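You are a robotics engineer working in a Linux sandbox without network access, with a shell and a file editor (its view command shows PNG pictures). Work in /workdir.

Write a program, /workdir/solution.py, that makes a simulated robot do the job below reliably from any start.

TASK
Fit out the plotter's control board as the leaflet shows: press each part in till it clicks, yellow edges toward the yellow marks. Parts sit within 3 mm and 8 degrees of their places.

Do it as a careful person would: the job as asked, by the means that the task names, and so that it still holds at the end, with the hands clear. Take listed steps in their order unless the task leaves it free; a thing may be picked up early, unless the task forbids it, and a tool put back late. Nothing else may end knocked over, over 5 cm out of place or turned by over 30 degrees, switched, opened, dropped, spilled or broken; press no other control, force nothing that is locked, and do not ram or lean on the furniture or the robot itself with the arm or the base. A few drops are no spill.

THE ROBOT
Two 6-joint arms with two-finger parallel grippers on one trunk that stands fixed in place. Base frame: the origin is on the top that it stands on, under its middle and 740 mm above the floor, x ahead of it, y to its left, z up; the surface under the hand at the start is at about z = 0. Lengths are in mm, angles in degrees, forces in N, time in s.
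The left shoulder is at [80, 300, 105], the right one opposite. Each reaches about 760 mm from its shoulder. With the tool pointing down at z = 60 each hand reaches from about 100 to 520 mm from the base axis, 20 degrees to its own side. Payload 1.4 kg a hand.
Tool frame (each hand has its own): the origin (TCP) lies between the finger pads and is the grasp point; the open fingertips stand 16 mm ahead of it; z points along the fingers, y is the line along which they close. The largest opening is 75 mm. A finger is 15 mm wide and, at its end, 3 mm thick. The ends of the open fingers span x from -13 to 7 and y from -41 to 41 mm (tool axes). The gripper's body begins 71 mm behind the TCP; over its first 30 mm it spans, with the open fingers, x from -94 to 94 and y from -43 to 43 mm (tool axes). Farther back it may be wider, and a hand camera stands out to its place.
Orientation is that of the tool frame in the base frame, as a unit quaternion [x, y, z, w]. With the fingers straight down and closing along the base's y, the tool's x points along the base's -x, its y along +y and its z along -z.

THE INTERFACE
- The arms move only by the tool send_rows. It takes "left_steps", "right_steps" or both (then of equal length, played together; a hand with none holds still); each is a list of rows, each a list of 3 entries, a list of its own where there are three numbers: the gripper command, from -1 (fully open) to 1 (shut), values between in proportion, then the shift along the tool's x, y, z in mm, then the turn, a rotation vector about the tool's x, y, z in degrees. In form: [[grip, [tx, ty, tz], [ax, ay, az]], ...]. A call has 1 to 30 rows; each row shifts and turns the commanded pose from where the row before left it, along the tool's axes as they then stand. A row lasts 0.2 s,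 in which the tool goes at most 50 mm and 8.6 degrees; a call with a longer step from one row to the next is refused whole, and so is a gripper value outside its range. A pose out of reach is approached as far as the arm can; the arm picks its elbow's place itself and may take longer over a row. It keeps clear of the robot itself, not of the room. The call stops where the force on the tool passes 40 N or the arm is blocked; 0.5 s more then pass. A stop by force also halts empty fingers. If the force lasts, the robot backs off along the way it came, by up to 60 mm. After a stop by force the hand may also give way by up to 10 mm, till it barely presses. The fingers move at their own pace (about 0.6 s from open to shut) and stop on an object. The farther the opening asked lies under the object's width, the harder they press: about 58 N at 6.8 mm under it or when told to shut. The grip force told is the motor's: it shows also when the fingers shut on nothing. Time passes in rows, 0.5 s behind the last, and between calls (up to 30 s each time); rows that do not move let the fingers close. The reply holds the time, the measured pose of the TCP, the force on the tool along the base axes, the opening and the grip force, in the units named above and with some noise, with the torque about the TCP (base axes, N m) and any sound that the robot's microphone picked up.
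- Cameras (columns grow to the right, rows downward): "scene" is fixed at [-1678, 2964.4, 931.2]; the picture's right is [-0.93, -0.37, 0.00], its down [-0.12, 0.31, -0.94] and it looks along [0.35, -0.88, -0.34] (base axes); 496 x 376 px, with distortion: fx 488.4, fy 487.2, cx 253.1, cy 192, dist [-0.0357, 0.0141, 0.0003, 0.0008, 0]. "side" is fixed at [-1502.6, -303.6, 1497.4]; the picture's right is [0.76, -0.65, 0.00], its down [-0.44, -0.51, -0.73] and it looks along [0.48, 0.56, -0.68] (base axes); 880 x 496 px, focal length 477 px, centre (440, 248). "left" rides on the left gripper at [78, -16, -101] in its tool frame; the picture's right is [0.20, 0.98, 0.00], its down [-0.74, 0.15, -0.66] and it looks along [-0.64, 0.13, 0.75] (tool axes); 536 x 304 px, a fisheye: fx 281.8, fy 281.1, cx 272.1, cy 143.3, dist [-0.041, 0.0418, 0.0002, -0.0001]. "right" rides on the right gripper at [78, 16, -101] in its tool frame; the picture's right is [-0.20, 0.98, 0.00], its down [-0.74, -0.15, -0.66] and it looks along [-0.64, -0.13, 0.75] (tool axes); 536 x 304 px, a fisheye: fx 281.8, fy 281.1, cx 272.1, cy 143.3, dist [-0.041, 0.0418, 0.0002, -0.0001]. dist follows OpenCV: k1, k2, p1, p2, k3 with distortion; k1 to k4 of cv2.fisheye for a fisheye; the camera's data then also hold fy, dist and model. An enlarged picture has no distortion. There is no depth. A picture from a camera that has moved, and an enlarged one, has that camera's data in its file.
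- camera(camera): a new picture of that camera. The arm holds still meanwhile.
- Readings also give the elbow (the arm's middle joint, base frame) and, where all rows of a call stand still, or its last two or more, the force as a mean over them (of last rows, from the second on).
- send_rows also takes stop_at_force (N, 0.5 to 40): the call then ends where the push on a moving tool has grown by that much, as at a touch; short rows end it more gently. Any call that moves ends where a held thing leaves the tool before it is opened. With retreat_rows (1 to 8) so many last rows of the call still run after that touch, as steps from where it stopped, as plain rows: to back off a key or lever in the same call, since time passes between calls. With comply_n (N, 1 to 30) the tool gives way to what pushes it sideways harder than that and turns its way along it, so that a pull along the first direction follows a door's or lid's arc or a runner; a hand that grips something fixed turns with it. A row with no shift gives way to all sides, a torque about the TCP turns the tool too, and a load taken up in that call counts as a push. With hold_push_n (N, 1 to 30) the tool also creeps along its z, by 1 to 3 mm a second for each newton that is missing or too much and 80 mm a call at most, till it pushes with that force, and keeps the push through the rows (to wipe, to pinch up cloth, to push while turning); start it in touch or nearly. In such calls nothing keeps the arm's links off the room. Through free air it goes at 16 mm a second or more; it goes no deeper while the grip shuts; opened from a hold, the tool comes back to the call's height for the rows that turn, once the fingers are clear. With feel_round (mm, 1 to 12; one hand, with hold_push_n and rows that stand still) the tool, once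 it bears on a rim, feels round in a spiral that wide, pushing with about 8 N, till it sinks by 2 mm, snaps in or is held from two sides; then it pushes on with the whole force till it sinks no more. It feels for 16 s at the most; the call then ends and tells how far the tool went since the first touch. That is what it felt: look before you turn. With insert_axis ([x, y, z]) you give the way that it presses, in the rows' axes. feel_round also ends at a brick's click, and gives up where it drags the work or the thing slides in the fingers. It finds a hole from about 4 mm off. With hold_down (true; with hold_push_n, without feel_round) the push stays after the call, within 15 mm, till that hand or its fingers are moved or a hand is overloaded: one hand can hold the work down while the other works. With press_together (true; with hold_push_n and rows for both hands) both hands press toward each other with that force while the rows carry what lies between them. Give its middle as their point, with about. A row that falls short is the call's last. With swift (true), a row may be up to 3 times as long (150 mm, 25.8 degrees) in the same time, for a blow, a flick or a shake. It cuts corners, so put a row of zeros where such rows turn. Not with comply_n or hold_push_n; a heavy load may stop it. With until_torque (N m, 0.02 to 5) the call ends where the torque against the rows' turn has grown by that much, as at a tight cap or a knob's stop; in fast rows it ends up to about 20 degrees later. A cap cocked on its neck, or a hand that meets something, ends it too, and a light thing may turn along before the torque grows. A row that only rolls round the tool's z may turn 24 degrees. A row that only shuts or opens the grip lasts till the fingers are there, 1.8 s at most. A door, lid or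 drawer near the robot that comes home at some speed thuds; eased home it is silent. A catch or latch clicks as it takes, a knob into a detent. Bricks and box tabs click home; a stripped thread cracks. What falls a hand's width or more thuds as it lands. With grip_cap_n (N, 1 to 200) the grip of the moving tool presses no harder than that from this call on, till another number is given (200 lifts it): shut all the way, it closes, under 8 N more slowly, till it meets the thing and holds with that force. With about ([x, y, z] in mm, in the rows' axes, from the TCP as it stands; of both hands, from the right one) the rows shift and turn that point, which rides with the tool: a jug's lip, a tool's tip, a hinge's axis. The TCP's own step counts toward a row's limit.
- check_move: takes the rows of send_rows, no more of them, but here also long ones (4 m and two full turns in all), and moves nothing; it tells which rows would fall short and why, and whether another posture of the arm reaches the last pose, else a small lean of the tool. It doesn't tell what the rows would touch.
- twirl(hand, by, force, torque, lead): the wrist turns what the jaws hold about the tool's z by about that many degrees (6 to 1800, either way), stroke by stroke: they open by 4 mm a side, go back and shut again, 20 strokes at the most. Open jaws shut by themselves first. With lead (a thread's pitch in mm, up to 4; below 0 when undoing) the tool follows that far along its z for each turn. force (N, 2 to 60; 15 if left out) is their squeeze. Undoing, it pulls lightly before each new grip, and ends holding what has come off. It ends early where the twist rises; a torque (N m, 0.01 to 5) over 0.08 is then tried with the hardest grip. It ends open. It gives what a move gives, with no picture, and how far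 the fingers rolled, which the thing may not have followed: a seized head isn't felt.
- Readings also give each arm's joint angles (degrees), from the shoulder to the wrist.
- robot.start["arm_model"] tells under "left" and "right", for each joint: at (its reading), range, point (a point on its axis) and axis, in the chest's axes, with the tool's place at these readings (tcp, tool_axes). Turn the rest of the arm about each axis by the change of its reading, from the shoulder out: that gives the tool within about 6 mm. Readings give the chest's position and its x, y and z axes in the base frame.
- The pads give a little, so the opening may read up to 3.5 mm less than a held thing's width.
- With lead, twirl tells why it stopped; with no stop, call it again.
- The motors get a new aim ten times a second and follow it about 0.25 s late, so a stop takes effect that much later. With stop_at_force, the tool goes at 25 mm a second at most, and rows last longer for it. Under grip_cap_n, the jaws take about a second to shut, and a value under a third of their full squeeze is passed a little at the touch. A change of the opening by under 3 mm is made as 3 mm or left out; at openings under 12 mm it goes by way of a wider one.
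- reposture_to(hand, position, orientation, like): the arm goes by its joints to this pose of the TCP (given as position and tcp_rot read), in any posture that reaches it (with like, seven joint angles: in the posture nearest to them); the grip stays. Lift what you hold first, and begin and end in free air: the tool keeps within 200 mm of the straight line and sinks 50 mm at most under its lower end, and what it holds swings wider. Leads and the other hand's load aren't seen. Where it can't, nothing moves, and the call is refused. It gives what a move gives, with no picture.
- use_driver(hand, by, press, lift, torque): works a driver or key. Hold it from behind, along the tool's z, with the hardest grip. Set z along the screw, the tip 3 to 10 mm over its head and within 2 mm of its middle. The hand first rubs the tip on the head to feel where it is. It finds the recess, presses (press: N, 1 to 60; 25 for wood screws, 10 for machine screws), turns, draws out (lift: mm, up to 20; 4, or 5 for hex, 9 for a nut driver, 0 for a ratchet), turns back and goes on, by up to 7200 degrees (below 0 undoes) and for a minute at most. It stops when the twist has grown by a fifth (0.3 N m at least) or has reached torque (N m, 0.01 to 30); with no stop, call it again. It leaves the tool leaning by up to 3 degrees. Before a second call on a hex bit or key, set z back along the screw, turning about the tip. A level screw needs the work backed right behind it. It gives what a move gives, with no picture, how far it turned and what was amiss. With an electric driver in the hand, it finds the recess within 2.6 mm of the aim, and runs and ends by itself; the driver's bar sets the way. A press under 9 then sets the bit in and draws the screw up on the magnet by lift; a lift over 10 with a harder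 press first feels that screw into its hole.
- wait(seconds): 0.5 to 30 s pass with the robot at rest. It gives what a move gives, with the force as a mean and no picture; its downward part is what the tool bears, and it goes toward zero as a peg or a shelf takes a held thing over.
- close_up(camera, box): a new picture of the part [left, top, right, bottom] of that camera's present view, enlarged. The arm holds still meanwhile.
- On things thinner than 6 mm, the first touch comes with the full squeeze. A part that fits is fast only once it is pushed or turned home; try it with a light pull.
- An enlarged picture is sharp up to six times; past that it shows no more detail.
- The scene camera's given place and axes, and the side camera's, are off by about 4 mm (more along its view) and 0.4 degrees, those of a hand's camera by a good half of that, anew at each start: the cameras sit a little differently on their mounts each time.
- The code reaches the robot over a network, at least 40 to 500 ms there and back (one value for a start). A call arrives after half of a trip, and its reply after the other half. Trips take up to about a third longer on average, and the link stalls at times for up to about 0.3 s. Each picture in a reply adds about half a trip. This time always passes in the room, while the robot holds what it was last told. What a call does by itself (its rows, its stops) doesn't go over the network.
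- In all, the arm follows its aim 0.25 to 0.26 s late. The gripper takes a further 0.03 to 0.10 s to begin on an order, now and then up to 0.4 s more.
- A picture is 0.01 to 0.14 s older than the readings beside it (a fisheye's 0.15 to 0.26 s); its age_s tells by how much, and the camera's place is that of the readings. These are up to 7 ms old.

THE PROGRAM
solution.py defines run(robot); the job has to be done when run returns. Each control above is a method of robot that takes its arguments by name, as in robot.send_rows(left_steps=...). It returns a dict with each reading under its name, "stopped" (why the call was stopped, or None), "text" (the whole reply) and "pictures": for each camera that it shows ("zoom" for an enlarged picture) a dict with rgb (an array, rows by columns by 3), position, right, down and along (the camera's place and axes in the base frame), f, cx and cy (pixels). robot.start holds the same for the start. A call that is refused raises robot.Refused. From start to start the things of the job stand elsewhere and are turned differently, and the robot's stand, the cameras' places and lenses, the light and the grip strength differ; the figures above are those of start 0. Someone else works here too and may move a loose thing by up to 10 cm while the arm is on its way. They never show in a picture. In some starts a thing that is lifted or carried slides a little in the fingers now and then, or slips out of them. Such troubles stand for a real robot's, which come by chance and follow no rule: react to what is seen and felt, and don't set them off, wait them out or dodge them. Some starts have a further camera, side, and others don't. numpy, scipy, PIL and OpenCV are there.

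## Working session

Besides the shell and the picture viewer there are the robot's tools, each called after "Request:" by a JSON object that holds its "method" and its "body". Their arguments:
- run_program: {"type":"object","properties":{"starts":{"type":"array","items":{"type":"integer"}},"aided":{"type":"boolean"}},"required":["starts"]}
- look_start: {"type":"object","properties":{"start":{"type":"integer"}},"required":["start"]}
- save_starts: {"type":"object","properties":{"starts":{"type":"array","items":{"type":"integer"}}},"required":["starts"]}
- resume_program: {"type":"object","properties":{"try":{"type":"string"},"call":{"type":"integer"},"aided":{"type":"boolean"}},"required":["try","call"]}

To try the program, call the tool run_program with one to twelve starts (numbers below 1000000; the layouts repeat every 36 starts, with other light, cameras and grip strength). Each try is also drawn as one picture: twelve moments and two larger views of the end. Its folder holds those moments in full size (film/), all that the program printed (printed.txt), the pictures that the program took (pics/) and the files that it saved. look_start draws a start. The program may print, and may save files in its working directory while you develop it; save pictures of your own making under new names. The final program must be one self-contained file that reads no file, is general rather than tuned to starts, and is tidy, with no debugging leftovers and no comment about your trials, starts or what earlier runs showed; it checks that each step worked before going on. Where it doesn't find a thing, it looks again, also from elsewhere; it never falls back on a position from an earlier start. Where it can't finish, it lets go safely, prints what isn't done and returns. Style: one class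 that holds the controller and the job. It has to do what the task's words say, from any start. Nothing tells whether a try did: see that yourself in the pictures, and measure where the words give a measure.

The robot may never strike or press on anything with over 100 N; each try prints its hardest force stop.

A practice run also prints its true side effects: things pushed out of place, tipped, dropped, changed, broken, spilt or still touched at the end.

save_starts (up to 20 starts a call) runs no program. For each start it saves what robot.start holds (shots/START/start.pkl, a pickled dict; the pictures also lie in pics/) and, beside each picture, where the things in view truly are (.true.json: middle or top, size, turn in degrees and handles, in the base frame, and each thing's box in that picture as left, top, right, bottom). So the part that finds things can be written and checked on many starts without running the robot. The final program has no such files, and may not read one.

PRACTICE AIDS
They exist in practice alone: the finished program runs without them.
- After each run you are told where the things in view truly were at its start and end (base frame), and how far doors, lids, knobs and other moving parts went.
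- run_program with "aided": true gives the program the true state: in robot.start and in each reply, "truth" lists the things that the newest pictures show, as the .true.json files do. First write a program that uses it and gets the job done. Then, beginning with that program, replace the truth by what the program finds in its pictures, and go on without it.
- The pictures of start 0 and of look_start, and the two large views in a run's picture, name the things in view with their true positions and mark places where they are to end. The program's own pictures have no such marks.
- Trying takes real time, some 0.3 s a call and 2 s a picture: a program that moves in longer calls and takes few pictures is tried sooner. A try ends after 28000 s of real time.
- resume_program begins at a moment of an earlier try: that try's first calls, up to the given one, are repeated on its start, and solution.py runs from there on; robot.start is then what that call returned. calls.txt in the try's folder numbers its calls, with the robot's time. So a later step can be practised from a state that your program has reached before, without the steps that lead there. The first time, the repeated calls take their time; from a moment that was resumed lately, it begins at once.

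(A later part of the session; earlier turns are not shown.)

```bash
cd /workdir && cat src/p_parts.py src/q_fit.py src/z_run.py
```

```text
    # ------------------------------------------------------------ planning how to hold a part

    def access(self, hand, shape, T, ways, play, solids):
        """The cost for a hand to come down with each of some grasps on a part at T; infinite where it can't."""
        arm, tools, cost = self.arm[hand], T @ ways.tool, np.full(len(ways.width), np.inf)
        k = np.nonzero((tools[:, 2, 2] < -.6) & (np.abs(tools[:, 2, 1]) < .5))[0]
        joints = backward(arm, np.array([tools[k], shift(0, 0, max(CRUISE - lowest(shape, T), 20)) @ tools[k]]))
        reach = slack(arm, joints).min(0)
        k, joints, reach = k[reach > 1.5], joints[:, reach > 1.5], reach[reach > 1.5]
        if len(k):
            space = room(hand, tools[k], ways.width[k] + play, solids)
            free = self.clearance(hand, joints, self.furniture(), -99, False).min(0)
            cost[k] = np.where((space > .3) & (free > 8), 8 / np.maximum(space, .3) + 12 / reach + 60 / np.maximum(free, 8)
                               + 8 * (1 + tools[k, 2, 2]) + 60 * tools[k, 2, 1] ** 2, np.inf)
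        return cost

    def placing(self, hand, part, ways, goals):
        """The cost of setting a part down at each goal with each grasp."""
        solids = self.things(part)
        return np.array([self.access(hand, part.shape, goal, ways, 6, solids) for goal in goals])

    def relays(self, part, goals):
        """For each hand, some grasps to take a part over with, and what it costs from there to bring it to a goal."""
        ways = grasps(part.kind)
        last = {hand: cheapest(ways, self.placing(hand, part, ways, goals).min(0), 50, self.random) for hand in SIDE}
        relays = {}
        for hand in SIDE:
            between, final = cheapest(ways, np.zeros(len(ways.cost)), 70, self.random), last[OTHER[hand]]
            between.cost += HANDOVER + (passing(hand, between, final) + final.cost).min(1, initial=np.inf)
            relays[hand] = Record(**{name: np.r_[values, vars(between)[name]] for name, values in vars(last[hand]).items()})
        return relays

    def prospects(self, hand, part, ways, goals, relays):
        """What it costs to bring a part from each grasp to a goal: at once, and by way of each of the other hand's relays."""
        onward = relays[OTHER[hand]]
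        return self.placing(hand, part, ways, goals).min(0), HANDOVER + passing(hand, ways, onward) + onward.cost

    def pickup(self, part, goals, relays):
        """The cost, hand and grasp of the best way to pick a part up."""
        ways, solids, best = grasps(part.kind), self.things(part), (np.inf, None, None)
        for hand in SIDE:
            cost = self.access(hand, part.shape, part.T, ways, 7, solids)
            direct = cheapest(ways, cost + self.placing(hand, part, ways, goals).min(0), 1, self.random)
            others = cheapest(ways, cost, 60, self.random)
            others.cost += self.prospects(hand, part, others, goals, relays)[1].min(1, initial=np.inf)
            for choice in direct, others:
                if choice.cost.min(initial=np.inf) < best[0]:
                    best = choice.cost.min(), hand, some(choice, choice.cost.argmin())
        return best

    # ------------------------------------------------------------ taking, passing and setting down

    def track(self, hand, part, shift_error, turn_error):
        """Takes a close look at a part that the hand is about to take."""
        view = self.masked(self.picture(hand, middle(part), part.shape.radius + 3 * shift_error + 4), part)
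        found = rated(part.shape, view, part.T, shift_error + 1, turn_error + 2)
        if not found.good:
            found = hypotheses(part.kind, view, middle(part))[0]
            part.sure = found.good and norm(difference(found.T, part.T)[3:]) < 25
            if not part.sure:
                raise Setback('the part is not where it was')
        if not note(part, found, view, loosened(part, shift_error, turn_error)):
            raise Setback('the part lies the other way round')

    def inspect(self, hand, part, errors=(1.5, .4, 1.5, 1.5, 5, 1.5)):
        """Looks how a part sits in the fingers. The errors are those of what is known, along the tool's axes."""
        part.T = self.tool(hand) @ part.held
        view = self.masked(self.picture(hand, middle(part), part.shape.radius + 8), part)
        axes = np.kron(np.eye(2), view.tool[:3, :3])
        for doubt in (1, 3):
            known = Record(T=view.tool @ part.held, weight=axes @ np.diag((doubt * np.array(errors)) ** -2.) @ axes.T)
            found = scored(part.shape, view, hunt(part.shape, view, known))
            if found.good:
                same = note(part, found, view, loosened(known, 3, 3))
                part.held = inv(view.tool) @ part.T
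                return same
        raise Setback('the part does not sit in the fingers as it should')

    def check_hold(self, part):
        if self.width(part.hand) < part.width - 3.5:
            part.T, part.hand, part.sure = self.tool(part.hand) @ part.held, None, False
            raise Setback('the part has left the fingers')

    def clasp(self, hand, part, way):
        """Shuts the fingers on a part, and checks by their gap that they have it."""
        self.set_width(hand, 0)
        if abs(self.width(hand) + .8 - way.width) > 2.5:
            self.set_width(hand, way.width + 10)
            self.glide(hand, self.tool(hand) @ shift(0, 0, -45))
            part.sure = False
            raise Setback('the fingers did not shut on the part')
        held = inv(self.tool(hand)) @ part.T
        held[1, 3] += (carry(inv(way.tool), part.shape.centre) - carry(held, part.shape.centre))[1]
        part.hand, part.held, part.width = hand, held, self.width(hand)

    def take(self, hand, part, way):
        """Picks a lying part up."""
        tool, openings = part.T @ way.tool, np.minimum(way.width + np.array([14., 10, 7]), OPEN)
        space = room(hand, np.array([tool] * 3), openings, self.things(part))
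        up, rise = unit(Z - tool[2, 1] * tool[:3, 1]), max(CRUISE - lowest(part.shape, part.T), 20)
        self.park(OTHER[hand])
        self.set_width(hand, openings[np.argmax(np.minimum(space, 2.5))])
        self.travel(hand, backward(self.arm[hand], shift(0, 0, rise) @ tool))
        self.track(hand, part, 2, 1)
        self.glide(hand, shift(14 * up) @ part.T @ way.tool)
        self.track(hand, part, .7, .4)
        self.glide(hand, part.T @ way.tool, 5, .5)
        self.clasp(hand, part, way)
        self.glide(hand, shift(0, 0, rise) @ self.tool(hand))
        self.check_hold(part)
        self.inspect(hand, part)

    def meeting(self, giver, part, way):
        """The giver's joint angles at which the other hand can come up to the part and the giver can draw back."""
        taker, count = OTHER[giver], 6000
        poses = pose(Rotation.random(count, self.random).as_matrix(), self.random.uniform((240, -90, 130), (400, 90, 260), (count, 3)))
        strokes = shift(np.outer((0, -.5, -1), APPROACH * Z))[:, None]
        joints = {giver: backward(self.arm[giver], poses @ inv(part.held) @ strokes), taker: backward(self.arm[taker], poses @ way.tool @ strokes)}
        reach = np.min([slack(self.arm[hand], joints[hand]) for hand in SIDE], (0, 1))
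        best = np.inf, None
        for k in np.nonzero(reach > 6)[0][:80]:
            free = min(self.clearance(hand, joints[hand][:, k], self.furniture(), 60).min() for hand in SIDE)
            apart = min(gap(arm_points(self.arm[hand], joints[hand][0, k]), self.arm_solids(OTHER[hand], joints[OTHER[hand]][0, k])).min()
                        for hand in SIDE)
            cost = 200 / reach[k] + 200 / max(free, 1) + 600 / max(apart - 50, 1) + sum(self.effort(hand, joints[hand][0, k]) for hand in SIDE)
            if free > 12 and apart > 65 and cost < best[0]:
                best = cost, joints[giver][0, k]
        return best[1]

    def hand_over(self, part, way, joints):
        """Passes a part to the other hand, with the giver at these joint angles."""
        giver, taker, width = part.hand, OTHER[part.hand], part.width
        self.park(taker)
        self.set_width(taker, way.width + 10)
        self.travel(giver, joints)
        self.check_hold(part)
        self.inspect(giver, part, (1, .4, 1, 1, 3, 1))
        try:
            self.travel(taker, backward(self.arm[taker], part.T @ way.tool @ shift(0, 0, -APPROACH)))
            self.track(taker, part, 4, 1.5)
            for distance in (30, 12):
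                self.glide(taker, part.T @ way.tool @ shift(0, 0, -distance))
                self.track(taker, part, .7, .4)
            self.glide(taker, part.T @ way.tool, 5, .5)
            self.clasp(taker, part, way)
        except Setback:
            self.back_off(taker, part)
            raise
        self.set_width(giver, width + 9)
        self.back_off(giver, part)
        self.check_hold(part)
        self.inspect(taker, part)

    def back_off(self, hand, part):
        """Draws an empty hand back from a part in the other one."""
        distance = APPROACH - norm(self.tool(hand)[:3, 3] - middle(part))
        if distance > 0:
            self.glide(hand, self.tool(hand) @ shift(0, 0, -distance))
        self.park(hand)

    def let_go(self, part):
        """Opens the fingers just enough and draws them up from a part that stands by itself."""
        hand, part.T = part.hand, self.tool(part.hand) @ part.held
        self.anchor(hand)
        self.set_width(hand, part.width + 6.5)
        part.hand, part.weight = None, belief(part.T, 2, 4).weight
        self.glide(hand, shift(0, 0, max(CRUISE - lowest(part.shape, part.T), 20)) @ self.tool(hand))

    def resting_places(self, part, count):
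        """Poses in which a part would lie by itself on the bare bench top, with room round it."""
        places = self.random.uniform((140, -330, 0), (460, 330, 0), (600, 3)) + self.board[1, 3] * Y
        places = places[gap(places + 6 * Z, np.r_[self.things(part), self.furniture()]) > 45][:count]
        rests = resting_poses(part.kind)
        return shift(places) @ turn(2, self.random.uniform(0, 360, len(places))) @ rests[np.arange(len(places)) % len(rests)]

    def set_aside(self, part):
        """Lays the held part on the bench top."""
        hand, goals = part.hand, self.resting_places(part, 200)
        cost = self.placing(hand, part, one_way(inv(part.held), part.width), goals)[:, 0]
        if not np.isfinite(cost.min(initial=np.inf)):
            raise Setback('there is no place to lay the part')
        tool = goals[cost.argmin()] @ inv(part.held)
        self.park(OTHER[hand])
        self.travel(hand, backward(self.arm[hand], shift(0, 0, CRUISE) @ tool))
        self.glide(hand, shift(0, 0, .5) @ tool, 8, .5)
        self.let_go(part)
    # ------------------------------------------------------------ fitting parts

    def sight_seat(self, hand, seat, board):
        """Makes the board's place more exact as this hand finds it, from a close look at a socket."""
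        view = self.masked(self.picture(hand, carry(board.T, seat[:3, 3]), 70))
        found = refine(board_shape(), [view], loosened(board, 1, .2), reaches=(10, 6, 4, 3, 2))
        if found.fit < .5:
            raise Setback('the socket is not to be seen')
        return found

    def push(self, hand, force, seconds, **options):
        """Presses straight down with the tool."""
        rows = [[self.grip[hand], [0, 0, 0], [0, 0, 0]]] * round(5 * seconds)
        self.readings = self.robot.send_rows(**{hand + '_steps': rows}, hold_push_n=force,
                                             insert_axis=(-self.tool(hand)[2, :3]).tolist(), **options)
        self.listen()
        self.command[hand] = self.joints(hand)
        self.unsure.add(hand)

    def insert(self, part, seat):
        """Brings the held part over its socket and presses it in. Tells whether it clicked."""
        hand, board = part.hand, belief(self.board, 2, .4)

        def over(height):
            return shift(0, 0, height) @ board.T @ seat @ inv(part.held)

        def height():
            return (inv(board.T @ seat) @ self.tool(hand) @ part.held)[2, 3]

        self.park(OTHER[hand])
        self.travel(hand, backward(self.arm[hand], over(max(CRUISE - lowest(part.shape, board.T @ seat), 20))))
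        self.check_hold(part)
        board = self.sight_seat(hand, seat, board)
        if not self.inspect(hand, part, (1, .4, 1, 1, 3, 1)):
            return False
        self.glide(hand, over(16))
        board = self.sight_seat(hand, seat, board)
        self.glide(hand, over(11), 12, .25)
        self.clicked = False
        self.push(hand, 8, 2)
        if height() > 7:
            self.push(hand, 12, 1, feel_round=4)
        for force in (22, 30):
            if height() < 7 and not self.clicked:
                self.push(hand, force, 3)
        if self.clicked:
            self.let_go(part)
        else:
            self.anchor(hand)
            self.glide(hand, over(25))
        return self.clicked

    def in_the_way(self, goal, part):
        """A loose part that lies too near to where another is to go."""
        corners = carry(goal, np.r_[part.shape.corners, [part.shape.centre]])
        return next((other for other in self.loose() if other is not part
                     and min(gap(corners, placed(other.T, other.shape.solids)).min(),
                             gap(carry(other.T, other.shape.corners), placed(goal, part.shape.solids)).min()) < 12), None)

    def pass_on(self, part, onward, costs):
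        """Hands the part over with the best grasp for which both arms can meet. Tells whether there was one."""
        for k in np.argsort(costs)[:min(12, np.isfinite(costs).sum())]:
            joints = self.meeting(part.hand, part, some(onward, k))
            if joints is not None:
                self.hand_over(part, some(onward, k), joints)
                return True
        return False

    def advance(self, step):
        """Makes the next move toward one of the leaflet's steps."""
        kind, x, y = STEPS[step]
        seats = seats_of(kind, x, y)
        goals, part = self.board @ seats, next((part for part in self.parts if part.hand), None)
        if part and part.kind != kind:
            return self.set_aside(part)
        if part:
            way = one_way(inv(part.held), part.width + .8)
            direct = self.placing(part.hand, part, way, goals)[:, 0]
            if direct.min() < 45:
                if self.insert(part, seats[direct.argmin()]):
                    part.step = step
                return
            relays = self.relays(part, goals)
            if not self.pass_on(part, relays[OTHER[part.hand]], self.prospects(part.hand, part, way, goals, relays)[1][0]):
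                self.set_aside(part)
            return
        choice = [part for part in self.loose() if part.kind == kind]
        if not choice:
            raise Setback(f'no {kind} is to be found')
        other = self.in_the_way(goals[0], choice[0])
        if other and other.kind != kind:
            part, goals = other, self.resting_places(other, 8)
            choice = [other]
        elif other:
            choice = [other]
        relays = self.relays(choice[0], goals)
        (cost, hand, way), part = min(((self.pickup(part, goals, relays), part) for part in choice), key=lambda plan: plan[0][0])
        if hand is None:
            raise Setback(f'the {part.kind} can not be taken')
        self.take(hand, part, way)

    def recover(self):
        """Lifts the hands clear and looks again for the parts that are in doubt."""
        for hand in SIDE:
            if hand in self.unsure:
                self.anchor(hand)
            rise = CRUISE + 15 - self.tool(hand)[2, 3]
            if rise > 5:
                self.glide(hand, shift(0, 0, rise) @ self.tool(hand))
        for part in self.loose():
            if not part.sure:
                self.forget(part)
                self.search(middle(part))

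    def work(self):
        self.calibrate()
        self.search()
        for step in range(len(STEPS)):
            for _ in range(12):
                if not any(part.step == step for part in self.parts):
                    try:
                        self.advance(step)
                    except Setback:
                        with suppress(Setback):
                            self.recover()
        for hand in SIDE:
            self.park(hand)
def run(robot):
    Fitter(robot).work()
```

```bash
cd /workdir && cat solution.py dev/harness.py dev/dv.py dev/run_full.py src/build.py
```

```text
import sys; sys.path.insert(0,'/workdir/dev')
from harness import *
def look(f,h,p):
    v=f.picture(h,middle(p),70)
    b=refine(board_shape(),[f.masked(v)],belief(f.board,2.5,.5),reaches=(10,6,4,3,2))
    w=f.masked(v,p); w.blockers=np.r_[w.blockers,near(placed(b.T,board_shape().solids),middle(p),40)]
    r=rated(p.shape,w,p.T,2.5,3); f.fitted('board',b.T); f.fitted(p.kind,r.T)
    sight=unit(carry(r.T,p.shape.centre)-v.eye[:3,3]); dz=-.8-carry(inv(b.T)@r.T,prongs(p.kind))[:,2].min()
    T=inv(b.T)@shift(sight*dz/sight[2])@r.T; p.T=b.T@T
    f.log('look %.2f %.2f dz %.1f'%(b.fit,r.score,dz),T[:3,3],twist(T),[(u['centre'],u['yaw'],u.get('tilt')) for u in f.last_truth if NAMES.get(u['name'])==p.kind and norm(u['centre']-middle(p))<20])
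    return b.T,T
def body(f):
    for p in list(f.parts):
        T=inv(f.board)@p.T
        if not(T[2,2]>.9 and way_out(p.kind,T)>0 and T[2,3]<-3): continue
        f.log('PART',f.pp(p)); h=f.face(middle(p))
        for n in range(2):
            B,T=look(f,h,p)
            solids=np.r_[board_shape().solids,placed(inv(B),f.lying(p))]
            s=next(first_strokes(p.kind,shift(*T[:2,3],0)@turn(2,twist(T)[2]),solids),None)
            if s is None: f.log('no plan'); break
            spread=s.brace<s.back
            a,b=(s.brace+7.5,s.back-7.5) if spread else (s.back-2.5,s.brace+2.5)
            tools=np.array([s.line@shift(0,(a+b)/2,TIP+.8)@turn(2,k)@turn(0,180) for k in (0,180)]); w=max(b-a,0)
            rm=room('left',B@tools,np.array([w,w]),f.things())
            opts=[(-min(rm[k],1)*20+60/max(slack(f.arm[g],q).min(),.01)+f.effort(g,q[1]),g,k) for g in SIDE for k in (0,1) for q in [backward(f.arm[g],np.array([B@tools[k],shift(0,0,45)@B@tools[k]]))] if slack(f.arm[g],q).min()>2]
            _,h,k=min(opts); f.log('stroke dir',s.line[:2,1],'brace %.1f back %.1f'%(s.brace,s.back),'spread' if spread else 'close',h,k,rm,'w %.1f'%w)
            f.park(OTHER[h]); f.set_width(h,w); f.travel(h,backward(f.arm[h],shift(0,0,45)@B@tools[k]))
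            f.glide(h,shift(0,0,24)@B@tools[k]); B,T2=look(f,h,p)
            f.glide(h,shift(0,0,20)@B@tools[k],8,.5); f.glide(h,B@tools[k],4,.5)
            f.log('down',difference(f.tool(h),B@tools[k],15*Z),f.readings[h+'_force'])
            f.bear(h,f.joints(h),-Z*(12 if spread else 4),3); T0=f.tool(h); f.log('bear',difference(f.tool(h),B@tools[k],15*Z),f.readings[h+'_force'])
            f.set_width(h,w+17 if spread else 0); t0=time.time()
            for i in range(7):
                f.readings=f.robot.wait(seconds=2 if i==0 else 30)
                f.log('  w',f.width(h),'g',f.readings[h+'_gripper_force'],(inv(s.line)@inv(B))[:3,:3]@difference(f.tool(h),T0,15*Z)[:3],difference(f.tool(h),T0)[3:],f.readings[h+'_force'],'real %.0f'%(time.time()-t0))
            f.anchor(h); f.set_width(h,max(f.width(h)+(-6 if spread else 6),0)); f.glide(h,shift(0,0,45)@f.tool(h))
        look(f,h,p); f.park(h)
        break
run=guarded(body)
import os,sys,pickle,time,json,traceback
os.environ['OMP_NUM_THREADS']='1'
from main import *
import main
cv2.setNumThreads(1)
np.set_printoptions(suppress=True,precision=1,linewidth=200)
NAMES={'controller module':'controller','display module':'display','stepper driver module':'stepper','purple fuse':'fuse','relay':'relay','motor plug':'motor plug','power plug':'power plug','menu knob':'knob'}
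class Tap:
    def __init__(s,robot,dev): s.robot=robot; s.dev=dev; s.start=robot.start; s.Refused=robot.Refused; s.calls=0; s.f=open('moves.pkl','wb')
    def __getattr__(s,name):
        def call(**k):
            s.calls+=1
            try: r=getattr(s.robot,name)(**k)
            except s.Refused as e: s.dev.log('  REFUSED',name,str(e)[:150]); raise
            for t in r.get('truth') or []: s.dev.see(t)
            s.dev.last_truth=r.get('truth') or s.dev.last_truth
            if name=='check_move':
                if 'would meet' in r['text']: s.dev.log('  check:',r['text'][:150])
            elif name not in('camera','close_up'):
                pickle.dump((s.calls,name,k,{a:b for a,b in r.items() if a not in('pictures',)},{h:c.copy() for h,c in s.dev.command.items()}),s.f); s.f.flush()
                odd=[l for l in r['text'].split('\n') if not l.startswith(('time','left_','right_','chest','stops so far','left joints allow','right joints allow'))]
                if odd: s.dev.log('  >>',' | '.join(odd)[:200].replace('; the commanded pose is now the measured one',''))
            return r
        return call
def bare(v):
    return v and Record(**{**vars(v),'cache':{}})
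def up(T): return T[2,:3]
_scored=main.scored; LAST=[]
def scored_(shape,view,found):
    r=_scored(shape,view,found); LAST.append(r); del LAST[:-60]; return r
main.scored=scored_
def sc(r): return 'fit %.2f col %.2f yel %.0f sh %.2f n%d'%(r.fit,r.colour,r.yellow,r.share,r.count)
class Dev(Fitter):
    def see(s,t):
        s.known=[u for u in s.known if not(u['name']==t['name'] and norm(np.subtract(u['centre'],t['centre']))<4)]+[t]
    n=0; tag=''; last_truth=[]; stop_at=None
    def __init__(s,robot,state=None):
        s.logf=open('log.txt','w'); s.t0=time.time(); s.truth={}; s.fitsf=open('fits.pkl','wb')
        now=robot.start
        tap=Tap(robot,s)
        if state: tap.start=pickle.load(open(os.path.dirname(state)+'/start.pkl','rb'))
        s.known=list(tap.start.get('truth') or []); super().__init__(tap)
        pickle.dump({k:v for k,v in tap.start.items()},open('start.pkl','wb'))
        if state:
            s.load(state); tap.calls=s.calls_
            if 'left_position' in now: s.readings=now
    def log(s,*a):
        print(f"[{s.readings['time']:.0f} c{s.robot.calls} v{s.n-1}]",*a,file=s.logf,flush=True)
    def picture(s,hand,target=None,radius=0.):
        v=super().picture(hand,target,radius); v.n=s.n; v.tag=s.tag; v.target=target; v.mount=s.mount[hand].copy(); v.call=s.robot.calls; v.truth=s.last_truth
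        w=bare(v); w.rgb=cv2.imencode('.jpg',v.rgb,[1,97])[1]; w.blockers=s.masked(v).blockers[:len(v.blockers)]
        pickle.dump(w,open(f'view{s.n:03d}.pkl','wb')); s.n+=1
        return v
    def fitted(s,kind,T,**k): pickle.dump((s.n-1,kind,T.copy(),k),s.fitsf); s.fitsf.flush()
    def near_truth(s,kind,c,fresh=False):
        t=[t for t in (s.last_truth if fresh else s.known) if NAMES.get(t['name'])==kind]
        if not t: return '-'
        t=min(t,key=lambda t:norm(t['centre']-c)); return f"d{(c-t['centre']).round().astype(int)} tilt {t.get('tilt')} yaw {t.get('yaw')}"
    def pp(s,p): return f"{p.kind} {middle(p).round().astype(int)} up{up(p.T)} low {lowest(p.shape,p.T):.1f} y{p.yellow:.1f} | {s.near_truth(p.kind,middle(p))}"
    def calibrate(s):
        s.tag='calib'; super().calibrate(); s.log('calibrated',s.board[:2,3],len(s.sightings)); s.save('calib.pkl')
    def overlook(s,w):
        s.tag='over'; v=super().overlook(w); s.log('overlook',v.hand,v.eye[:3,3].round()); return v
    def examine(s,point,kinds,earlier):
        s.tag='exam'; p,e=super().examine(point,kinds,earlier)
        if p: s.fitted(p.kind,p.T)
        s.log('examine',point.round(),kinds,'best %.2f'%max(r.score for r in LAST[-8*len(kinds):]),s.pp(p) if p else 'NONE '+s.near_truth(kinds[0],point)); return p,e
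    def study(s,p):
        s.tag='study'; super().study(p); s.fitted(p.kind,p.T); s.log('  study','ok' if p.sure else 'FAILED',s.pp(p))
    def search(s,*a,**k):
        s.log('search',a); super().search(*a,**k); s.log('searched; missing',dict(s.missing()),'holders',list(s.holders))
    def track(s,hand,p,*a):
        s.tag='track'; T=p.T
        try: super().track(hand,p,*a)
        finally: s.fitted(p.kind,LAST[-1].T,prior=T); s.log('    track',sc(LAST[-1]),difference(p.T,T,p.shape.centre))
    def inspect(s,hand,p,*a):
        s.tag='inspect'; T=p.held
        try: return super().inspect(hand,p,*a)
        finally: s.fitted(p.kind,LAST[-1].T,held=p.held); s.log('    inspect',sc(LAST[-1]),difference(p.held,T,p.shape.centre),'y%.1f'%p.yellow)
    def take(s,hand,p,way):
        s.log('  take',hand,s.pp(p),'w %.1f cost %.0f'%(way.width,way.cost),'down %.2f'%(p.T@way.tool)[2,2]); super().take(hand,p,way)
    def clasp(s,hand,p,way):
        e=difference(s.tool(hand),p.T@way.tool)
        try: super().clasp(hand,p,way)
        finally: s.log('    clasp w %.1f/%.1f'%(s.width(hand),way.width),'err',e)
    def hand_over(s,p,way,j):
        s.log('  hand_over',p.hand,'w %.1f cost %.0f'%(way.width,way.cost),'angle %.0f'%np.degrees(np.arccos(inv(p.held)[:3,2]@way.tool[:3,2])),j.round()); super().hand_over(p,way,j)
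    def set_aside(s,p): s.log('  set_aside',p.kind); super().set_aside(p)
    def sight_seat(s,hand,seat,board):
        s.tag='seat'; r=super().sight_seat(hand,seat,board); s.fitted('board',r.T); s.seat_=r.T@seat
        s.log('    seat %.2f'%r.fit,difference(r.T,board.T,seat[:3,3])); return r
    def state(s,hand):
        p=Fitter.load(s,hand); return difference(s.tool(hand)@p.held,s.seat_) if p else ''
    def push(s,hand,force,*a,**k):
        b=s.state(hand); super().push(hand,force,*a,**k); s.log('    push',force,k or '',b,'->',s.state(hand),'F',s.readings[hand+'_force'])
    def insert(s,p,seat):
        s.log('  insert',p.hand,p.kind,'down %.2f'%(s.board@seat@inv(p.held))[2,2]); h=p.hand; r=super().insert(p,seat)
        s.log('  inserted',r)
        return r
    def advance(s,step):
        s.save(f'state{s.robot.calls:04d}.pkl'); s.log('STEP',step,STEPS[step][0],'cpu %.0f real %.0f'%(time.process_time(),time.time()-s.t0))
        try: super().advance(step)
        except Setback as e: s.log('  SETBACK',e,[f.name for f in traceback.extract_tb(e.__traceback__) if 'main' in f.filename]); raise
    def save(s,name):
        s.calls_=s.robot.calls
        d={k:v for k,v in vars(s).items() if k not in('robot','logf','fitsf','t0')}
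        d['readings']={k:v for k,v in s.readings.items() if k!='pictures'}
        d['parts']=[Record(**{**vars(p),'shape':None,'view':bare(p.view) if not p.sure else None}) for p in s.parts]; d['overviews']=[bare(v) for v in s.overviews]
        pickle.dump(d,open(name,'wb'))
    def load(s,name):
        if name in SIDE: return Fitter.load(s,name)
        vars(s).update(pickle.load(open(name,'rb')))
        for p in s.parts: p.shape=part_shape(p.kind)
def surveyed(robot,cls=Dev):
    f=cls(robot); index=json.load(open('/workdir/dev/states/index.json')); fl=float(robot.start['pictures']['scene']['position'][0])
    f.number=next(k for k,v in index.items() if v==fl)
    keep={k:getattr(f,k) for k in('readings','command','unsure','grip','n')}
    f.load(f'/workdir/dev/states/{f.number}.pkl'); vars(f).update(keep)
    for h in SIDE: f.park(h)
    return f
def guarded(body,make=surveyed):
    def run(robot):
        f=make(robot)
        try: body(f)
        except Exception: f.log('EXC',traceback.format_exc()[-900:])
        f.log('END cpu %.0f real %.0f'%(time.process_time(),time.time()-f.t0))
    return run
import os
os.environ['OMP_NUM_THREADS']='1'
import sys,time,glob,pickle,json
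from main import *
from show import tile,load as load_
def load(f):
    v=load_(f)
    if hasattr(v,'rgb') and v.rgb.ndim<3: v.rgb=cv2.imdecode(v.rgb,1)
    return v
def stream(f):
    f=open(f,'rb'); out=[]
    while True:
        try: out.append(pickle.load(f))
        except EOFError: return out
def SH(k): return board_shape() if k=='board' else part_shape(k)
cv2.setNumThreads(1)
np.set_printoptions(suppress=True,precision=2,linewidth=170)
def views(d,gain=True):
    V=[load(f) for f in sorted(glob.glob(f'/workdir/runs/{d}/view*.pkl'))]
    for h in SIDE:
        if V and not hasattr(V[0],'gain'): g=BENCH/bench_colour([v.rgb for v in V if v.hand==h])
        else: continue
        for v in V:
            if v.hand==h: v.gain_=g
    for v in V:
        if hasattr(v,'gain_'): v.gain=v.gain_
    return V
def draw(v,items,scale=1.,label=None,r=1.):
    im=cv2.resize(v.rgb,None,fx=scale,fy=scale,interpolation=cv2.INTER_CUBIC if scale>=1 else cv2.INTER_AREA)
    for sh,T in items:
        o=seen_outline(sh,T,v)
        for u in (project(v,carry(T,o.point))+.5)*scale-.5: cv2.circle(im,tuple((u*16).astype(int).tolist()),int(16*r),(255,0,255),-1,cv2.LINE_AA,4)
    im=np.ascontiguousarray(im[::-1,::-1])
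    if label is not None: cv2.putText(im,str(label),(3,16),0,.5,(255,255,0),1,cv2.LINE_AA)
    return im
def views16(d):
    V=views(d)
    for v in V:
        v.eye=shift(0,0,6)@v.eye; v.tool=shift(0,0,6)@v.tool; v.blockers=placed(shift(0,0,6),v.blockers)
    return V
D16=[os.path.basename(os.path.dirname(f)) for f in sorted(glob.glob('/workdir/runs/016_*/final.pkl'))]
def restore(d,name):
    st=load(f'/workdir/runs/{d}/start.pkl'); f=Fitter(Record(start=st)); vars(f).update(load(f'/workdir/runs/{d}/{name}'))
    for p in f.parts: p.shape=part_shape(p.kind)
    return f
import sys; sys.path.insert(0,'/workdir/dev')
from harness import *
def run(robot):
    f=Dev(robot)
    try: f.work()
    finally:
        f.log('END cpu %.0f real %.0f'%(time.process_time(),time.time()-f.t0))
        print('fitted',sorted(p.step for p in f.parts if p.step is not None))
import glob,sys
src=''.join(open(f).read().rstrip('\n')+'\n\n\n' for f in sorted(glob.glob('/workdir/src/[a-z]_*.py'))).rstrip('\n')+'\n'
src=src.replace('\n\n\n    # ---','\n\n    # ---')
src=src.replace('#LOOKS\n',open('/workdir/src/looks.txt').read())
open('/workdir/dev/main.py','w').write(src)
if len(sys.argv)>1: open('/workdir/solution.py','w').write(src)
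```

```bash
cd /workdir && for s in 1 2 3 10 14; do echo "== $s"; tail -n 30 runs/034_start$s/log.txt | cut -c1-220; done; cat dev/tj.py; ls runs/034_start2; ls runs | head -80 | tr '\n' ' '
```

```text
== 1
[7 c4 v-1] EXC Traceback (most recent call last):
  File "/workdir/dev/harness.py", line 124, in run
    try: body(f)
         ~~~~^^^
  File "solution.py", line 15, in body
    if not(T[2,2]>.9 and way_out(p.kind,T)>0 and T[2,3]<-3): continue
                         ~~~~~~~^^^^^^^^^^
  File "/workdir/dev/main.py", line 1065, in way_out
    corners = carry(T, prongs(kind))[..., :2]
                       ~~~~~~^^^^^^
  File "/workdir/dev/main.py", line 1060, in prongs
    return np.concatenate([grid(span(x, w - .8), span(y, d - .8), (row.shoulder,)) for x, y, w, d in row.slots])
           ~~~~~~~~~~~~~~^^^^^^^^^^^^^^^^^^^^^^^^^^^^^^^^^^^^^^^^^^^^^^^^^^^^^^^^^^^^^^^^^^^^^^^^^^^^^^^^^^^^^^^
ValueError: need at least one array to concatenate

[7 c4 v-1] END cpu 0 real 3
== 2
[8 c4 v-1] PART motor plug [310 -10  23] up[ 0. -0.  1.] low 11.3 y3.0 | d[-4 -2  2] tilt 0 yaw 119.0
[12 c6 v0] look 0.87 1.19 dz -2.2 [-62.3 -11.4  -8.6] [  -0.5    0.1 -151.5] [([314.0, -8.0, 21.0], 119.0, 0)]
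[12 c6 v0] stroke dir [-0.9 -0.4] brace -65.9 back -11.4 spread right 1 [1.1 1.1] w 39.5
[19 c10 v1] look 0.87 1.25 dz -1.6 [-62.4 -10.9  -8.6] [  -0.2    2.2 -150.7] [([314.0, -8.0, 21.0], 119.0, 0)]
[33 c20 v1] down [ 0.8  1.7 -0.2  0.2 -0.4  0.2] [1.4, 1.5, 0.9]
[34 c21 v1] bear [ 1.2  1.8 -2.5 -0.  -0.5  0.2] [-1.0, -0.4, 11.1]
[44 c23 v1]   w 47.0 g 0.1 [-0.8 -1.5  2.3] [0.  0.  0.2] [1.9, 0.2, 2.4] real 2
[74 c24 v1]   w 48.1 g 0.1 [-1.  -0.7  2.5] [0.3 0.2 0.2] [0.7, -0.5, 1.7] real 15
[105 c25 v1]   w 49.2 g 0.1 [-1.  -0.4  2.7] [0.5 0.4 0.2] [1.8, -0.6, 1.9] real 29
[136 c26 v1]   w 50.0 g 0.1 [-0.6  0.2  2.6] [0.6 0.4 0.1] [0.1, 0.1, 1.5] real 42
[167 c27 v1]   w 50.7 g 0.2 [-0.5  0.5  2.7] [0.7 0.4 0.1] [0.4, 0.0, 1.0] real 56
[198 c28 v1]   w 51.1 g 0.0 [-0.5  0.8  2.8] [1.  0.5 0. ] [0.6, -0.8, 1.2] real 69
[228 c29 v1]   w 51.8 g 0.0 [-0.4  0.6  3. ] [1.  0.5 0. ] [0.9, -1.4, 1.1] real 83
[232 c33 v2] look 0.88 1.24 dz -1.9 [-66.2 -12.7  -8.6] [   0.3    1.7 -153.6] [([312.0, -4.0, 21.0], 116.0, 0)]
[232 c33 v2] stroke dir [-0.9 -0.3] brace -24.1 back -11.6 spread right 1 [0.8 0.8] w 0.0
[239 c37 v3] look 0.88 1.27 dz -2.2 [-66.5 -12.6  -8.5] [  -0.3    2.7 -153.9] [([312.0, -4.0, 21.0], 116.0, 0)]
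[252 c47 v3] down [-0.2 -0.3 -0.4  0.2 -0.1  0.1] [2.0, 2.1, 1.6]
[254 c48 v3] bear [ 0.6 -1.3 -1.8 -0.  -0.1 -0.1] [0.7, -0.4, 11.3]
[263 c50 v3]   w 3.0 g 0.0 [-1.4  1.3  1.9] [0.5 0.6 0.9] [1.1, -0.8, 1.2] real 1
[294 c51 v3]   w 4.4 g 0.1 [-1.5  2.   2. ] [0.8 0.6 1.3] [0.8, 0.7, 1.3] real 14
[325 c52 v3]   w 5.5 g 0.0 [-1.3  2.3  2.1] [1.  0.8 1.3] [-0.1, -0.4, 0.8] real 28
[355 c53 v3]   w 6.7 g 0.1 [-1.4  2.8  2.3] [1.1 0.8 1.3] [0.2, -0.3, -0.1] real 42
[386 c54 v3]   w 7.8 g 0.1 [-1.6  3.2  2.2] [1.4 0.8 1.2] [0.2, 0.4, 1.3] real 56
[417 c55 v3]   w 8.9 g 0.1 [-1.5  3.6  2.3] [1.5 0.9 0.9] [-0.9, -0.4, 1.2] real 70
[448 c56 v3]   w 9.6 g 0.0 [-1.5  4.   2.5] [1.5 0.9 0.8] [0.1, -0.2, 0.9] real 84
[452 c60 v4] look 0.88 1.27 dz -1.9 [-72.2 -14.9  -8.5] [   0.4    1.9 -157.9] [([310.0, 2.0, 21.0], 112.0, 0)]
[457 c61 v4] END cpu 3 real 209
== 3
[7 c4 v-1] EXC Traceback (most recent call last):
  File "/workdir/dev/harness.py", line 124, in run
    try: body(f)
         ~~~~^^^
  File "solution.py", line 15, in body
    if not(T[2,2]>.9 and way_out(p.kind,T)>0 and T[2,3]<-3): continue
                         ~~~~~~~^^^^^^^^^^
  File "/workdir/dev/main.py", line 1065, in way_out
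    corners = carry(T, prongs(kind))[..., :2]
                       ~~~~~~^^^^^^
  File "/workdir/dev/main.py", line 1060, in prongs
    return np.concatenate([grid(span(x, w - .8), span(y, d - .8), (row.shoulder,)) for x, y, w, d in row.slots])
           ~~~~~~~~~~~~~~^^^^^^^^^^^^^^^^^^^^^^^^^^^^^^^^^^^^^^^^^^^^^^^^^^^^^^^^^^^^^^^^^^^^^^^^^^^^^^^^^^^^^^^
ValueError: need at least one array to concatenate

[7 c4 v-1] END cpu 1 real 3
== 10
[7 c4 v-1] EXC Traceback (most recent call last):
  File "/workdir/dev/harness.py", line 124, in run
    try: body(f)
         ~~~~^^^
  File "solution.py", line 15, in body
    if not(T[2,2]>.9 and way_out(p.kind,T)>0 and T[2,3]<-3): continue
                         ~~~~~~~^^^^^^^^^^
  File "/workdir/dev/main.py", line 1065, in way_out
    corners = carry(T, prongs(kind))[..., :2]
                       ~~~~~~^^^^^^
  File "/workdir/dev/main.py", line 1060, in prongs
    return np.concatenate([grid(span(x, w - .8), span(y, d - .8), (row.shoulder,)) for x, y, w, d in row.slots])
           ~~~~~~~~~~~~~~^^^^^^^^^^^^^^^^^^^^^^^^^^^^^^^^^^^^^^^^^^^^^^^^^^^^^^^^^^^^^^^^^^^^^^^^^^^^^^^^^^^^^^^
ValueError: need at least one array to concatenate

[7 c4 v-1] END cpu 0 real 3
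== 14
[8 c4 v-1] EXC Traceback (most recent call last):
  File "/workdir/dev/harness.py", line 124, in run
    try: body(f)
         ~~~~^^^
  File "solution.py", line 15, in body
    if not(T[2,2]>.9 and way_out(p.kind,T)>0 and T[2,3]<-3): continue
                         ~~~~~~~^^^^^^^^^^
  File "/workdir/dev/main.py", line 1065, in way_out
    corners = carry(T, prongs(kind))[..., :2]
                       ~~~~~~^^^^^^
  File "/workdir/dev/main.py", line 1060, in prongs
    return np.concatenate([grid(span(x, w - .8), span(y, d - .8), (row.shoulder,)) for x, y, w, d in row.slots])
           ~~~~~~~~~~~~~~^^^^^^^^^^^^^^^^^^^^^^^^^^^^^^^^^^^^^^^^^^^^^^^^^^^^^^^^^^^^^^^^^^^^^^^^^^^^^^^^^^^^^^^
ValueError: need at least one array to concatenate

[8 c4 v-1] END cpu 0 real 4
from dv import *
cases=[('controller',39,53,127),('motor plug',-63,-11,209),('stepper',-17.5,-22.8,160),('motor plug',92,-19,117),('motor plug',-4,27,-30),('power plug',15,62,-109),('motor plug',-13,69,117),('motor plug',-38,30,5),('motor plug',5,-16,168),('controller',-70,80,-93),('display',125,57,30),('motor plug',111,56,110),('motor plug',75,-7,-136),('power plug',77,19,42),('motor plug',-67,-24,-8),('motor plug',39,67,50),('motor plug',-21,-43,155)]
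S=2.4; im=np.full((int(220*S),int(300*S),3),255,'u1'); b=board_shape()
P=lambda p:((p[...,:2]*(1,-1)+(150,110))*S).astype('i4')
for lo,hi in zip(b.low,b.high):
    if hi[2]>1 or hi[2]==0: cv2.rectangle(im,tuple(P(lo).tolist()),tuple(P(hi).tolist()),(0,0,0),1)
rng=np.random.default_rng(1)
for kind,x,y,a in cases:
    T=shift(x,y,0)@turn(2,a); w0=way_out(kind,T); t=time.time(); col=rng.integers(0,220,3).tolist(); n=0
    cv2.polylines(im,[cv2.convexHull(P(carry(T,contour(part_shape(kind)))))],True,col,2)
    while way_out(kind,T)>0 and n<40:
        s=next(first_strokes(kind,T,b.solids),None)
        if s is None: break
        cv2.line(im,tuple(P(T[:3,3]).tolist()),tuple(P(s.end[:3,3]).tolist()),col,2)
        T=s.end; n+=1
    cv2.polylines(im,[cv2.convexHull(P(carry(T,contour(part_shape(kind)))))],True,col,1)
    print(kind,x,y,'out %.0f'%w0,'path %.0f'%(n*STROKE+min(way_out(kind,T),0)),'left %.0f'%way_out(kind,T),'cpu %.1f'%(time.time()-t))
cv2.imwrite('/tmp/a.png',im)
calls.txt
film
film.png
fits.pkl
log.txt
moves.pkl
pics
printed.txt
solution.py
start.pkl
view000.pkl
view001.pkl
view002.pkl
view003.pkl
view004.pkl
002_start1 003_start0 004_start0 005_start0 006_start0 007_start1 007_start2 007_start4 007_start5 008_start1 008_start4 008_start5 009_start1 010_start1 010_start3 010_start8 011_start3 011_start8 012_start3 013_start1 014_start1 015_start0 015_start1 015_start10 015_start2 015_start3 015_start4 015_start5 015_start6 015_start7 015_start9 016_start11 016_start12 016_start13 016_start14 016_start15 016_start16 016_start17 016_start18 017_start13 017_start3 018_start13 018_start3 019_start3 019_start5 020_start3 020_start5 021_start4 021_start8 022_start3 022_start5 023_start3 023_start5 024_start0 024_start1 024_start2 024_start3 024_start4 024_start5 025_start0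 025_start1 025_start4 025_start5 026_start0 027_start0 027_start1 027_start2 027_start3 028_start1 029_start1 029_start2 029_start3 029_start5 030_start1 030_start2 030_start3 031_start3 032_start10 032_start11 032_start12 
```

View /workdir/start0/pics/000_side.png

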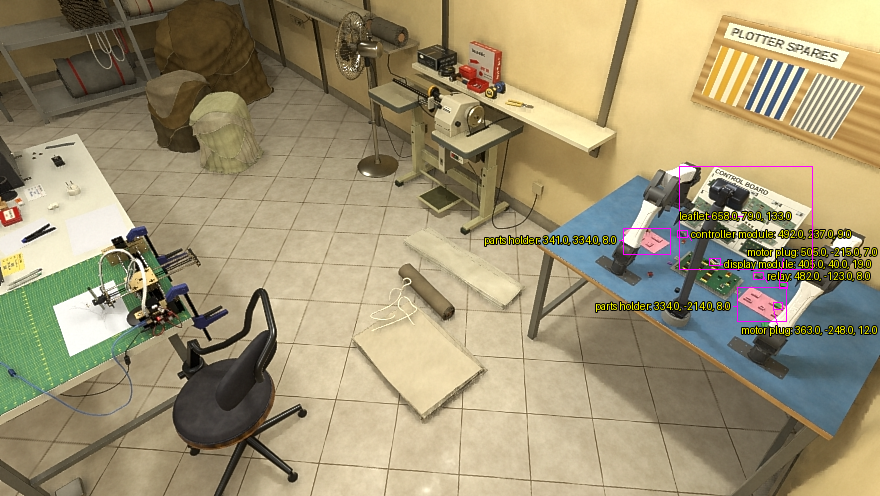

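```bash
cd /workdir && grep -n -B4 "SETBACK" runs/025_start0/log.txt | cut -c1-170 | head -70; cat dev/sv.py dev/show.py; cat dev/mv.py
```

```text
147-[637 c296 v89]     inspect fit 0.86 col 0.28 yel 13 sh 0.73 n307 [ 0.9 -0.1 -0.4  0.1 -0.1  0. ] y5.8
148-[637 c296 v89] STEP 1 display cpu 70 real 550
149-[637 c296 v89]   insert left display down -1.00
150-[637 c297 v89]   >> stopped in row 4 (left hand): the held thing left the tool
151:[639 c297 v89]   SETBACK the arm was stopped on its way ['advance', 'insert', 'travel', 'follow']
152-[640 c298 v89] STEP 1 display cpu 70 real 552
153-[640 c298 v89]   insert left display down -1.00
154:[641 c299 v89]   SETBACK the part has left the fingers ['advance', 'insert', 'check_hold']
--
168-[673 c321 v98]     inspect fit 0.84 col 0.29 yel 31 sh 0.78 n318 [ 0.9  0.2  0.  -2.6 -0.1  0.6] y6.0
169-[673 c321 v98] STEP 1 display cpu 76 real 582
170-[673 c321 v98]   insert left display down -1.00
171-[673 c322 v98]   >> stopped in row 5 (left hand): the held thing left the tool
172:[675 c322 v98]   SETBACK the arm was stopped on its way ['advance', 'insert', 'travel', 'follow']
173-[676 c323 v98] STEP 1 display cpu 76 real 583
174-[676 c323 v98]   insert left display down -1.00
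175:[677 c324 v98]   SETBACK the part has left the fingers ['advance', 'insert', 'check_hold']
--
185-[721 c340 v104]   take left display [406  41  16] up[0. 0. 1.] low 7.6 y3.0 | d[ 0  1 -1] tilt 1 yaw -114.0 w 19.9 cost 15 down -1.00
186-[735 c344 v105]     track fit 0.86 col 0.77 yel 108 sh 1.00 n525 [ 1.4  0.7 -0.4  0.3  0.1  0.1]
187-[737 c346 v106]     track fit 0.84 col 0.57 yel 105 sh 1.00 n485 [ 0.3  1.2 -1.1  0.   0.2  0.1]
188-[748 c354 v106]     clasp w 29.6/19.9 err [-0.6  1.3 -2.8  0.2  0.1  0.3]
189:[748 c354 v106]   SETBACK the fingers did not shut on the part ['advance', 'take', 'clasp']
--
205-[812 c387 v117]     inspect fit 0.86 col 0.11 yel 23 sh 0.75 n306 [-0.6  0.2 -0.3 -2.7 -0.4  0.7] y6.0
206-[812 c387 v117] STEP 1 display cpu 91 real 672
207-[812 c387 v117]   insert left display down -1.00
208-[812 c388 v117]   >> stopped in row 4 (left hand): the held thing left the tool
209:[814 c388 v117]   SETBACK the arm was stopped on its way ['advance', 'insert', 'travel', 'follow']
210-[815 c389 v117] STEP 1 display cpu 91 real 674
211-[815 c389 v117]   insert left display down -1.00
212:[816 c390 v117]   SETBACK the part has left the fingers ['advance', 'insert', 'check_hold']
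--
227-[885 c418 v127]     inspect fit 0.86 col 0.15 yel 5 sh 0.72 n279 [ 1.3  0.2 -0.1 -2.8 -0.3  0.5] y5.5
228-[885 c418 v127] STEP 2 stepper cpu 98 real 718
229-[885 c418 v127]   set_aside display
230-[885 c419 v127]   >> stopped in row 7 (left hand): the force on the tool passed its limit at 40 N (the readings are from after the stop)
231:[888 c419 v127]   SETBACK the arm was stopped on its way ['advance', 'set_aside', 'travel', 'follow']
232-[891 c421 v127] STEP 2 stepper cpu 98 real 721
233-[891 c421 v127]   set_aside display
234-[891 c422 v127]   >> stopped in row 4 (left hand): the held thing left the tool
235:[892 c422 v127]   SETBACK the arm was stopped on its way ['advance', 'set_aside', 'travel', 'follow']
--
243-[926 c445 v130]     inspect fit 0.79 col 0.75 yel 0 sh 0.82 n169 [-2.8 -0.1 -1.4  0.4  1.3  0.1] y2.3
244-[926 c445 v130] STEP 2 stepper cpu 100 real 741
245-[926 c445 v130]   hand_over left w 10.6 cost 6 angle 147 [ 38.  -4. 138. -43.  61. -97.]
246-[937 c449 v131]     inspect fit 0.59 col -0.71 yel 0 sh 0.83 n124 [ 0.  0.  0.  0. -0. -0.] y2.3
247:[937 c449 v131]   SETBACK the part does not sit in the fingers as it should ['advance', 'pass_on', 'hand_over', 'inspect']
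248-[937 c449 v131] STEP 2 stepper cpu 101 real 750
249-[937 c449 v131]   hand_over left w 10.6 cost 7 angle 147 [  51.  -21.  156.  -52.   77. -101.]
250-[940 c452 v132]     inspect fit 0.58 col -0.77 yel 0 sh 0.83 n127 [ 0.  0.  0.  0. -0. -0.] y2.3
251:[940 c452 v132]   SETBACK the part does not sit in the fingers as it should ['advance', 'pass_on', 'hand_over', 'inspect']
252-[940 c452 v132] STEP 2 stepper cpu 102 real 754
253-[940 c452 v132]   hand_over left w 10.6 cost 6 angle 147 [ 49.  11. 144. -59.  65. -98.]
254-[943 c455 v133]     inspect fit 0.66 col -0.56 yel 0 sh 0.81 n165 [ 0.  0.  0.  0. -0. -0.] y2.3
255:[943 c455 v133]   SETBACK the part does not sit in the fingers as it should ['advance', 'pass_on', 'hand_over', 'inspect']
256-[943 c455 v133] STEP 2 stepper cpu 102 real 758
257-[943 c455 v133]   hand_over left w 10.6 cost 6 angle 147 [ 51.   8. 145. -64.  63. -91.]
258-[946 c458 v134]     inspect fit 0.77 col -0.53 yel 0 sh 0.81 n168 [ 0.  0.  0.  0. -0. -0.] y2.3
259:[946 c458 v134]   SETBACK the part does not sit in the fingers as it should ['advance', 'pass_on', 'hand_over', 'inspect']
260-[946 c458 v134] STEP 2 stepper cpu 103 real 761
261-[946 c458 v134]   hand_over left w 10.6 cost 6 angle 147 [ 43.  -1. 151. -73.  64. -88.]
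262-[949 c461 v135]     inspect fit 0.73 col -0.67 yel 0 sh 0.81 n168 [ 0.  0.  0.  0. -0. -0.] y2.3
263:[949 c461 v135]   SETBACK the part does not sit in the fingers as it should ['advance', 'pass_on', 'hand_over', 'inspect']
264-[949 c461 v135] STEP 2 stepper cpu 104 real 764
265-[949 c461 v135]   hand_over left w 10.6 cost 6 angle 147 [  53.   15.  144.  -72.   76. -102.]
266-[953 c464 v136]     inspect fit 0.57 col -0.73 yel 0 sh 0.83 n128 [ 0.  0.  0.  0. -0. -0.] y2.3
267:[953 c464 v136]   SETBACK the part does not sit in the fingers as it should ['advance', 'pass_on', 'hand_over', 'inspect']
268-[953 c464 v136] STEP 2 stepper cpu 104 real 768
269-[953 c464 v136]   hand_over left w 10.6 cost 6 angle 147 [ 40.  10. 145. -66.  60. -83.]
import sys; sys.path.insert(0,'/workdir/dev')
from dv import *
cols,scale=int(sys.argv[2]),float(sys.argv[3]); d=sys.argv[1]
ims=[]
for i in sys.argv[4:]:
    if ':' in i: d,i=i.split(':')
    fits=stream(f'/workdir/runs/{d}/fits.pkl') if os.path.exists(f'/workdir/runs/{d}/fits.pkl') else []
    v=load(f'/workdir/runs/{d}/view{int(i):03d}.pkl')
    ims.append(draw(v,[] if os.environ.get('RAW') else [(SH(k),T) for n,k,T,_ in fits if n==int(i)],scale,f'{d[-2:]}:{i} {v.hand} {v.tag}',.6))
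tile(ims,cols)
import sys,pickle,cv2,numpy as np
def load(f): return pickle.load(open(f,'rb'))
def tile(ims,cols,out='/tmp/a.png'):
    H=max(i.shape[0] for i in ims);W=max(i.shape[1] for i in ims)
    rows=(len(ims)+cols-1)//cols; o=np.zeros((rows*H,cols*W,3),np.uint8)
    for k,i in enumerate(ims): o[k//cols*H:k//cols*H+i.shape[0],k%cols*W:k%cols*W+i.shape[1]]=i
    cv2.imwrite(out,o[...,::-1])
if __name__=='__main__':
    d=sys.argv[1]; cols=int(sys.argv[2])
    tile([load(f'{d}/shot{int(i):03d}.pkl')['rgb'][::-1,::-1] for i in sys.argv[3:]],cols)
import sys; sys.path.insert(0,'/workdir/dev')
from dv import *
def moves(d): return stream(f'/workdir/runs/{d}/moves.pkl')
def J(r,h): return backward(NOMINAL[h],pose(Rotation.from_quat(r[h+'_tcp_rot']).as_matrix(),r[h+'_position']))
def after(c,h,k):
    T=forward(NOMINAL[h],c[h])
    for g,t,a in k[h+'_steps']: T=T@pose(spin(a)[:3,:3],t)
    return backward(NOMINAL[h],T)
if __name__=='__main__':
    a,b=int(sys.argv[2]),int(sys.argv[3]); prev=None
    for n,name,k,r,c in moves(sys.argv[1]):
        if a<=n<=b:
            for h in SIDE:
                if h+'_steps' in k: print(n,h[0],len(k[h+'_steps']),'dcmd',after(c,h,k)-c[h],'dq',J(r,h)-J(prev,h),'lead',after(c,h,k)-J(r,h),'Fz',r[h+'_force'][2],r['stopped'] or '')
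            if name!='send_rows': print(n,name)
        prev=r
```

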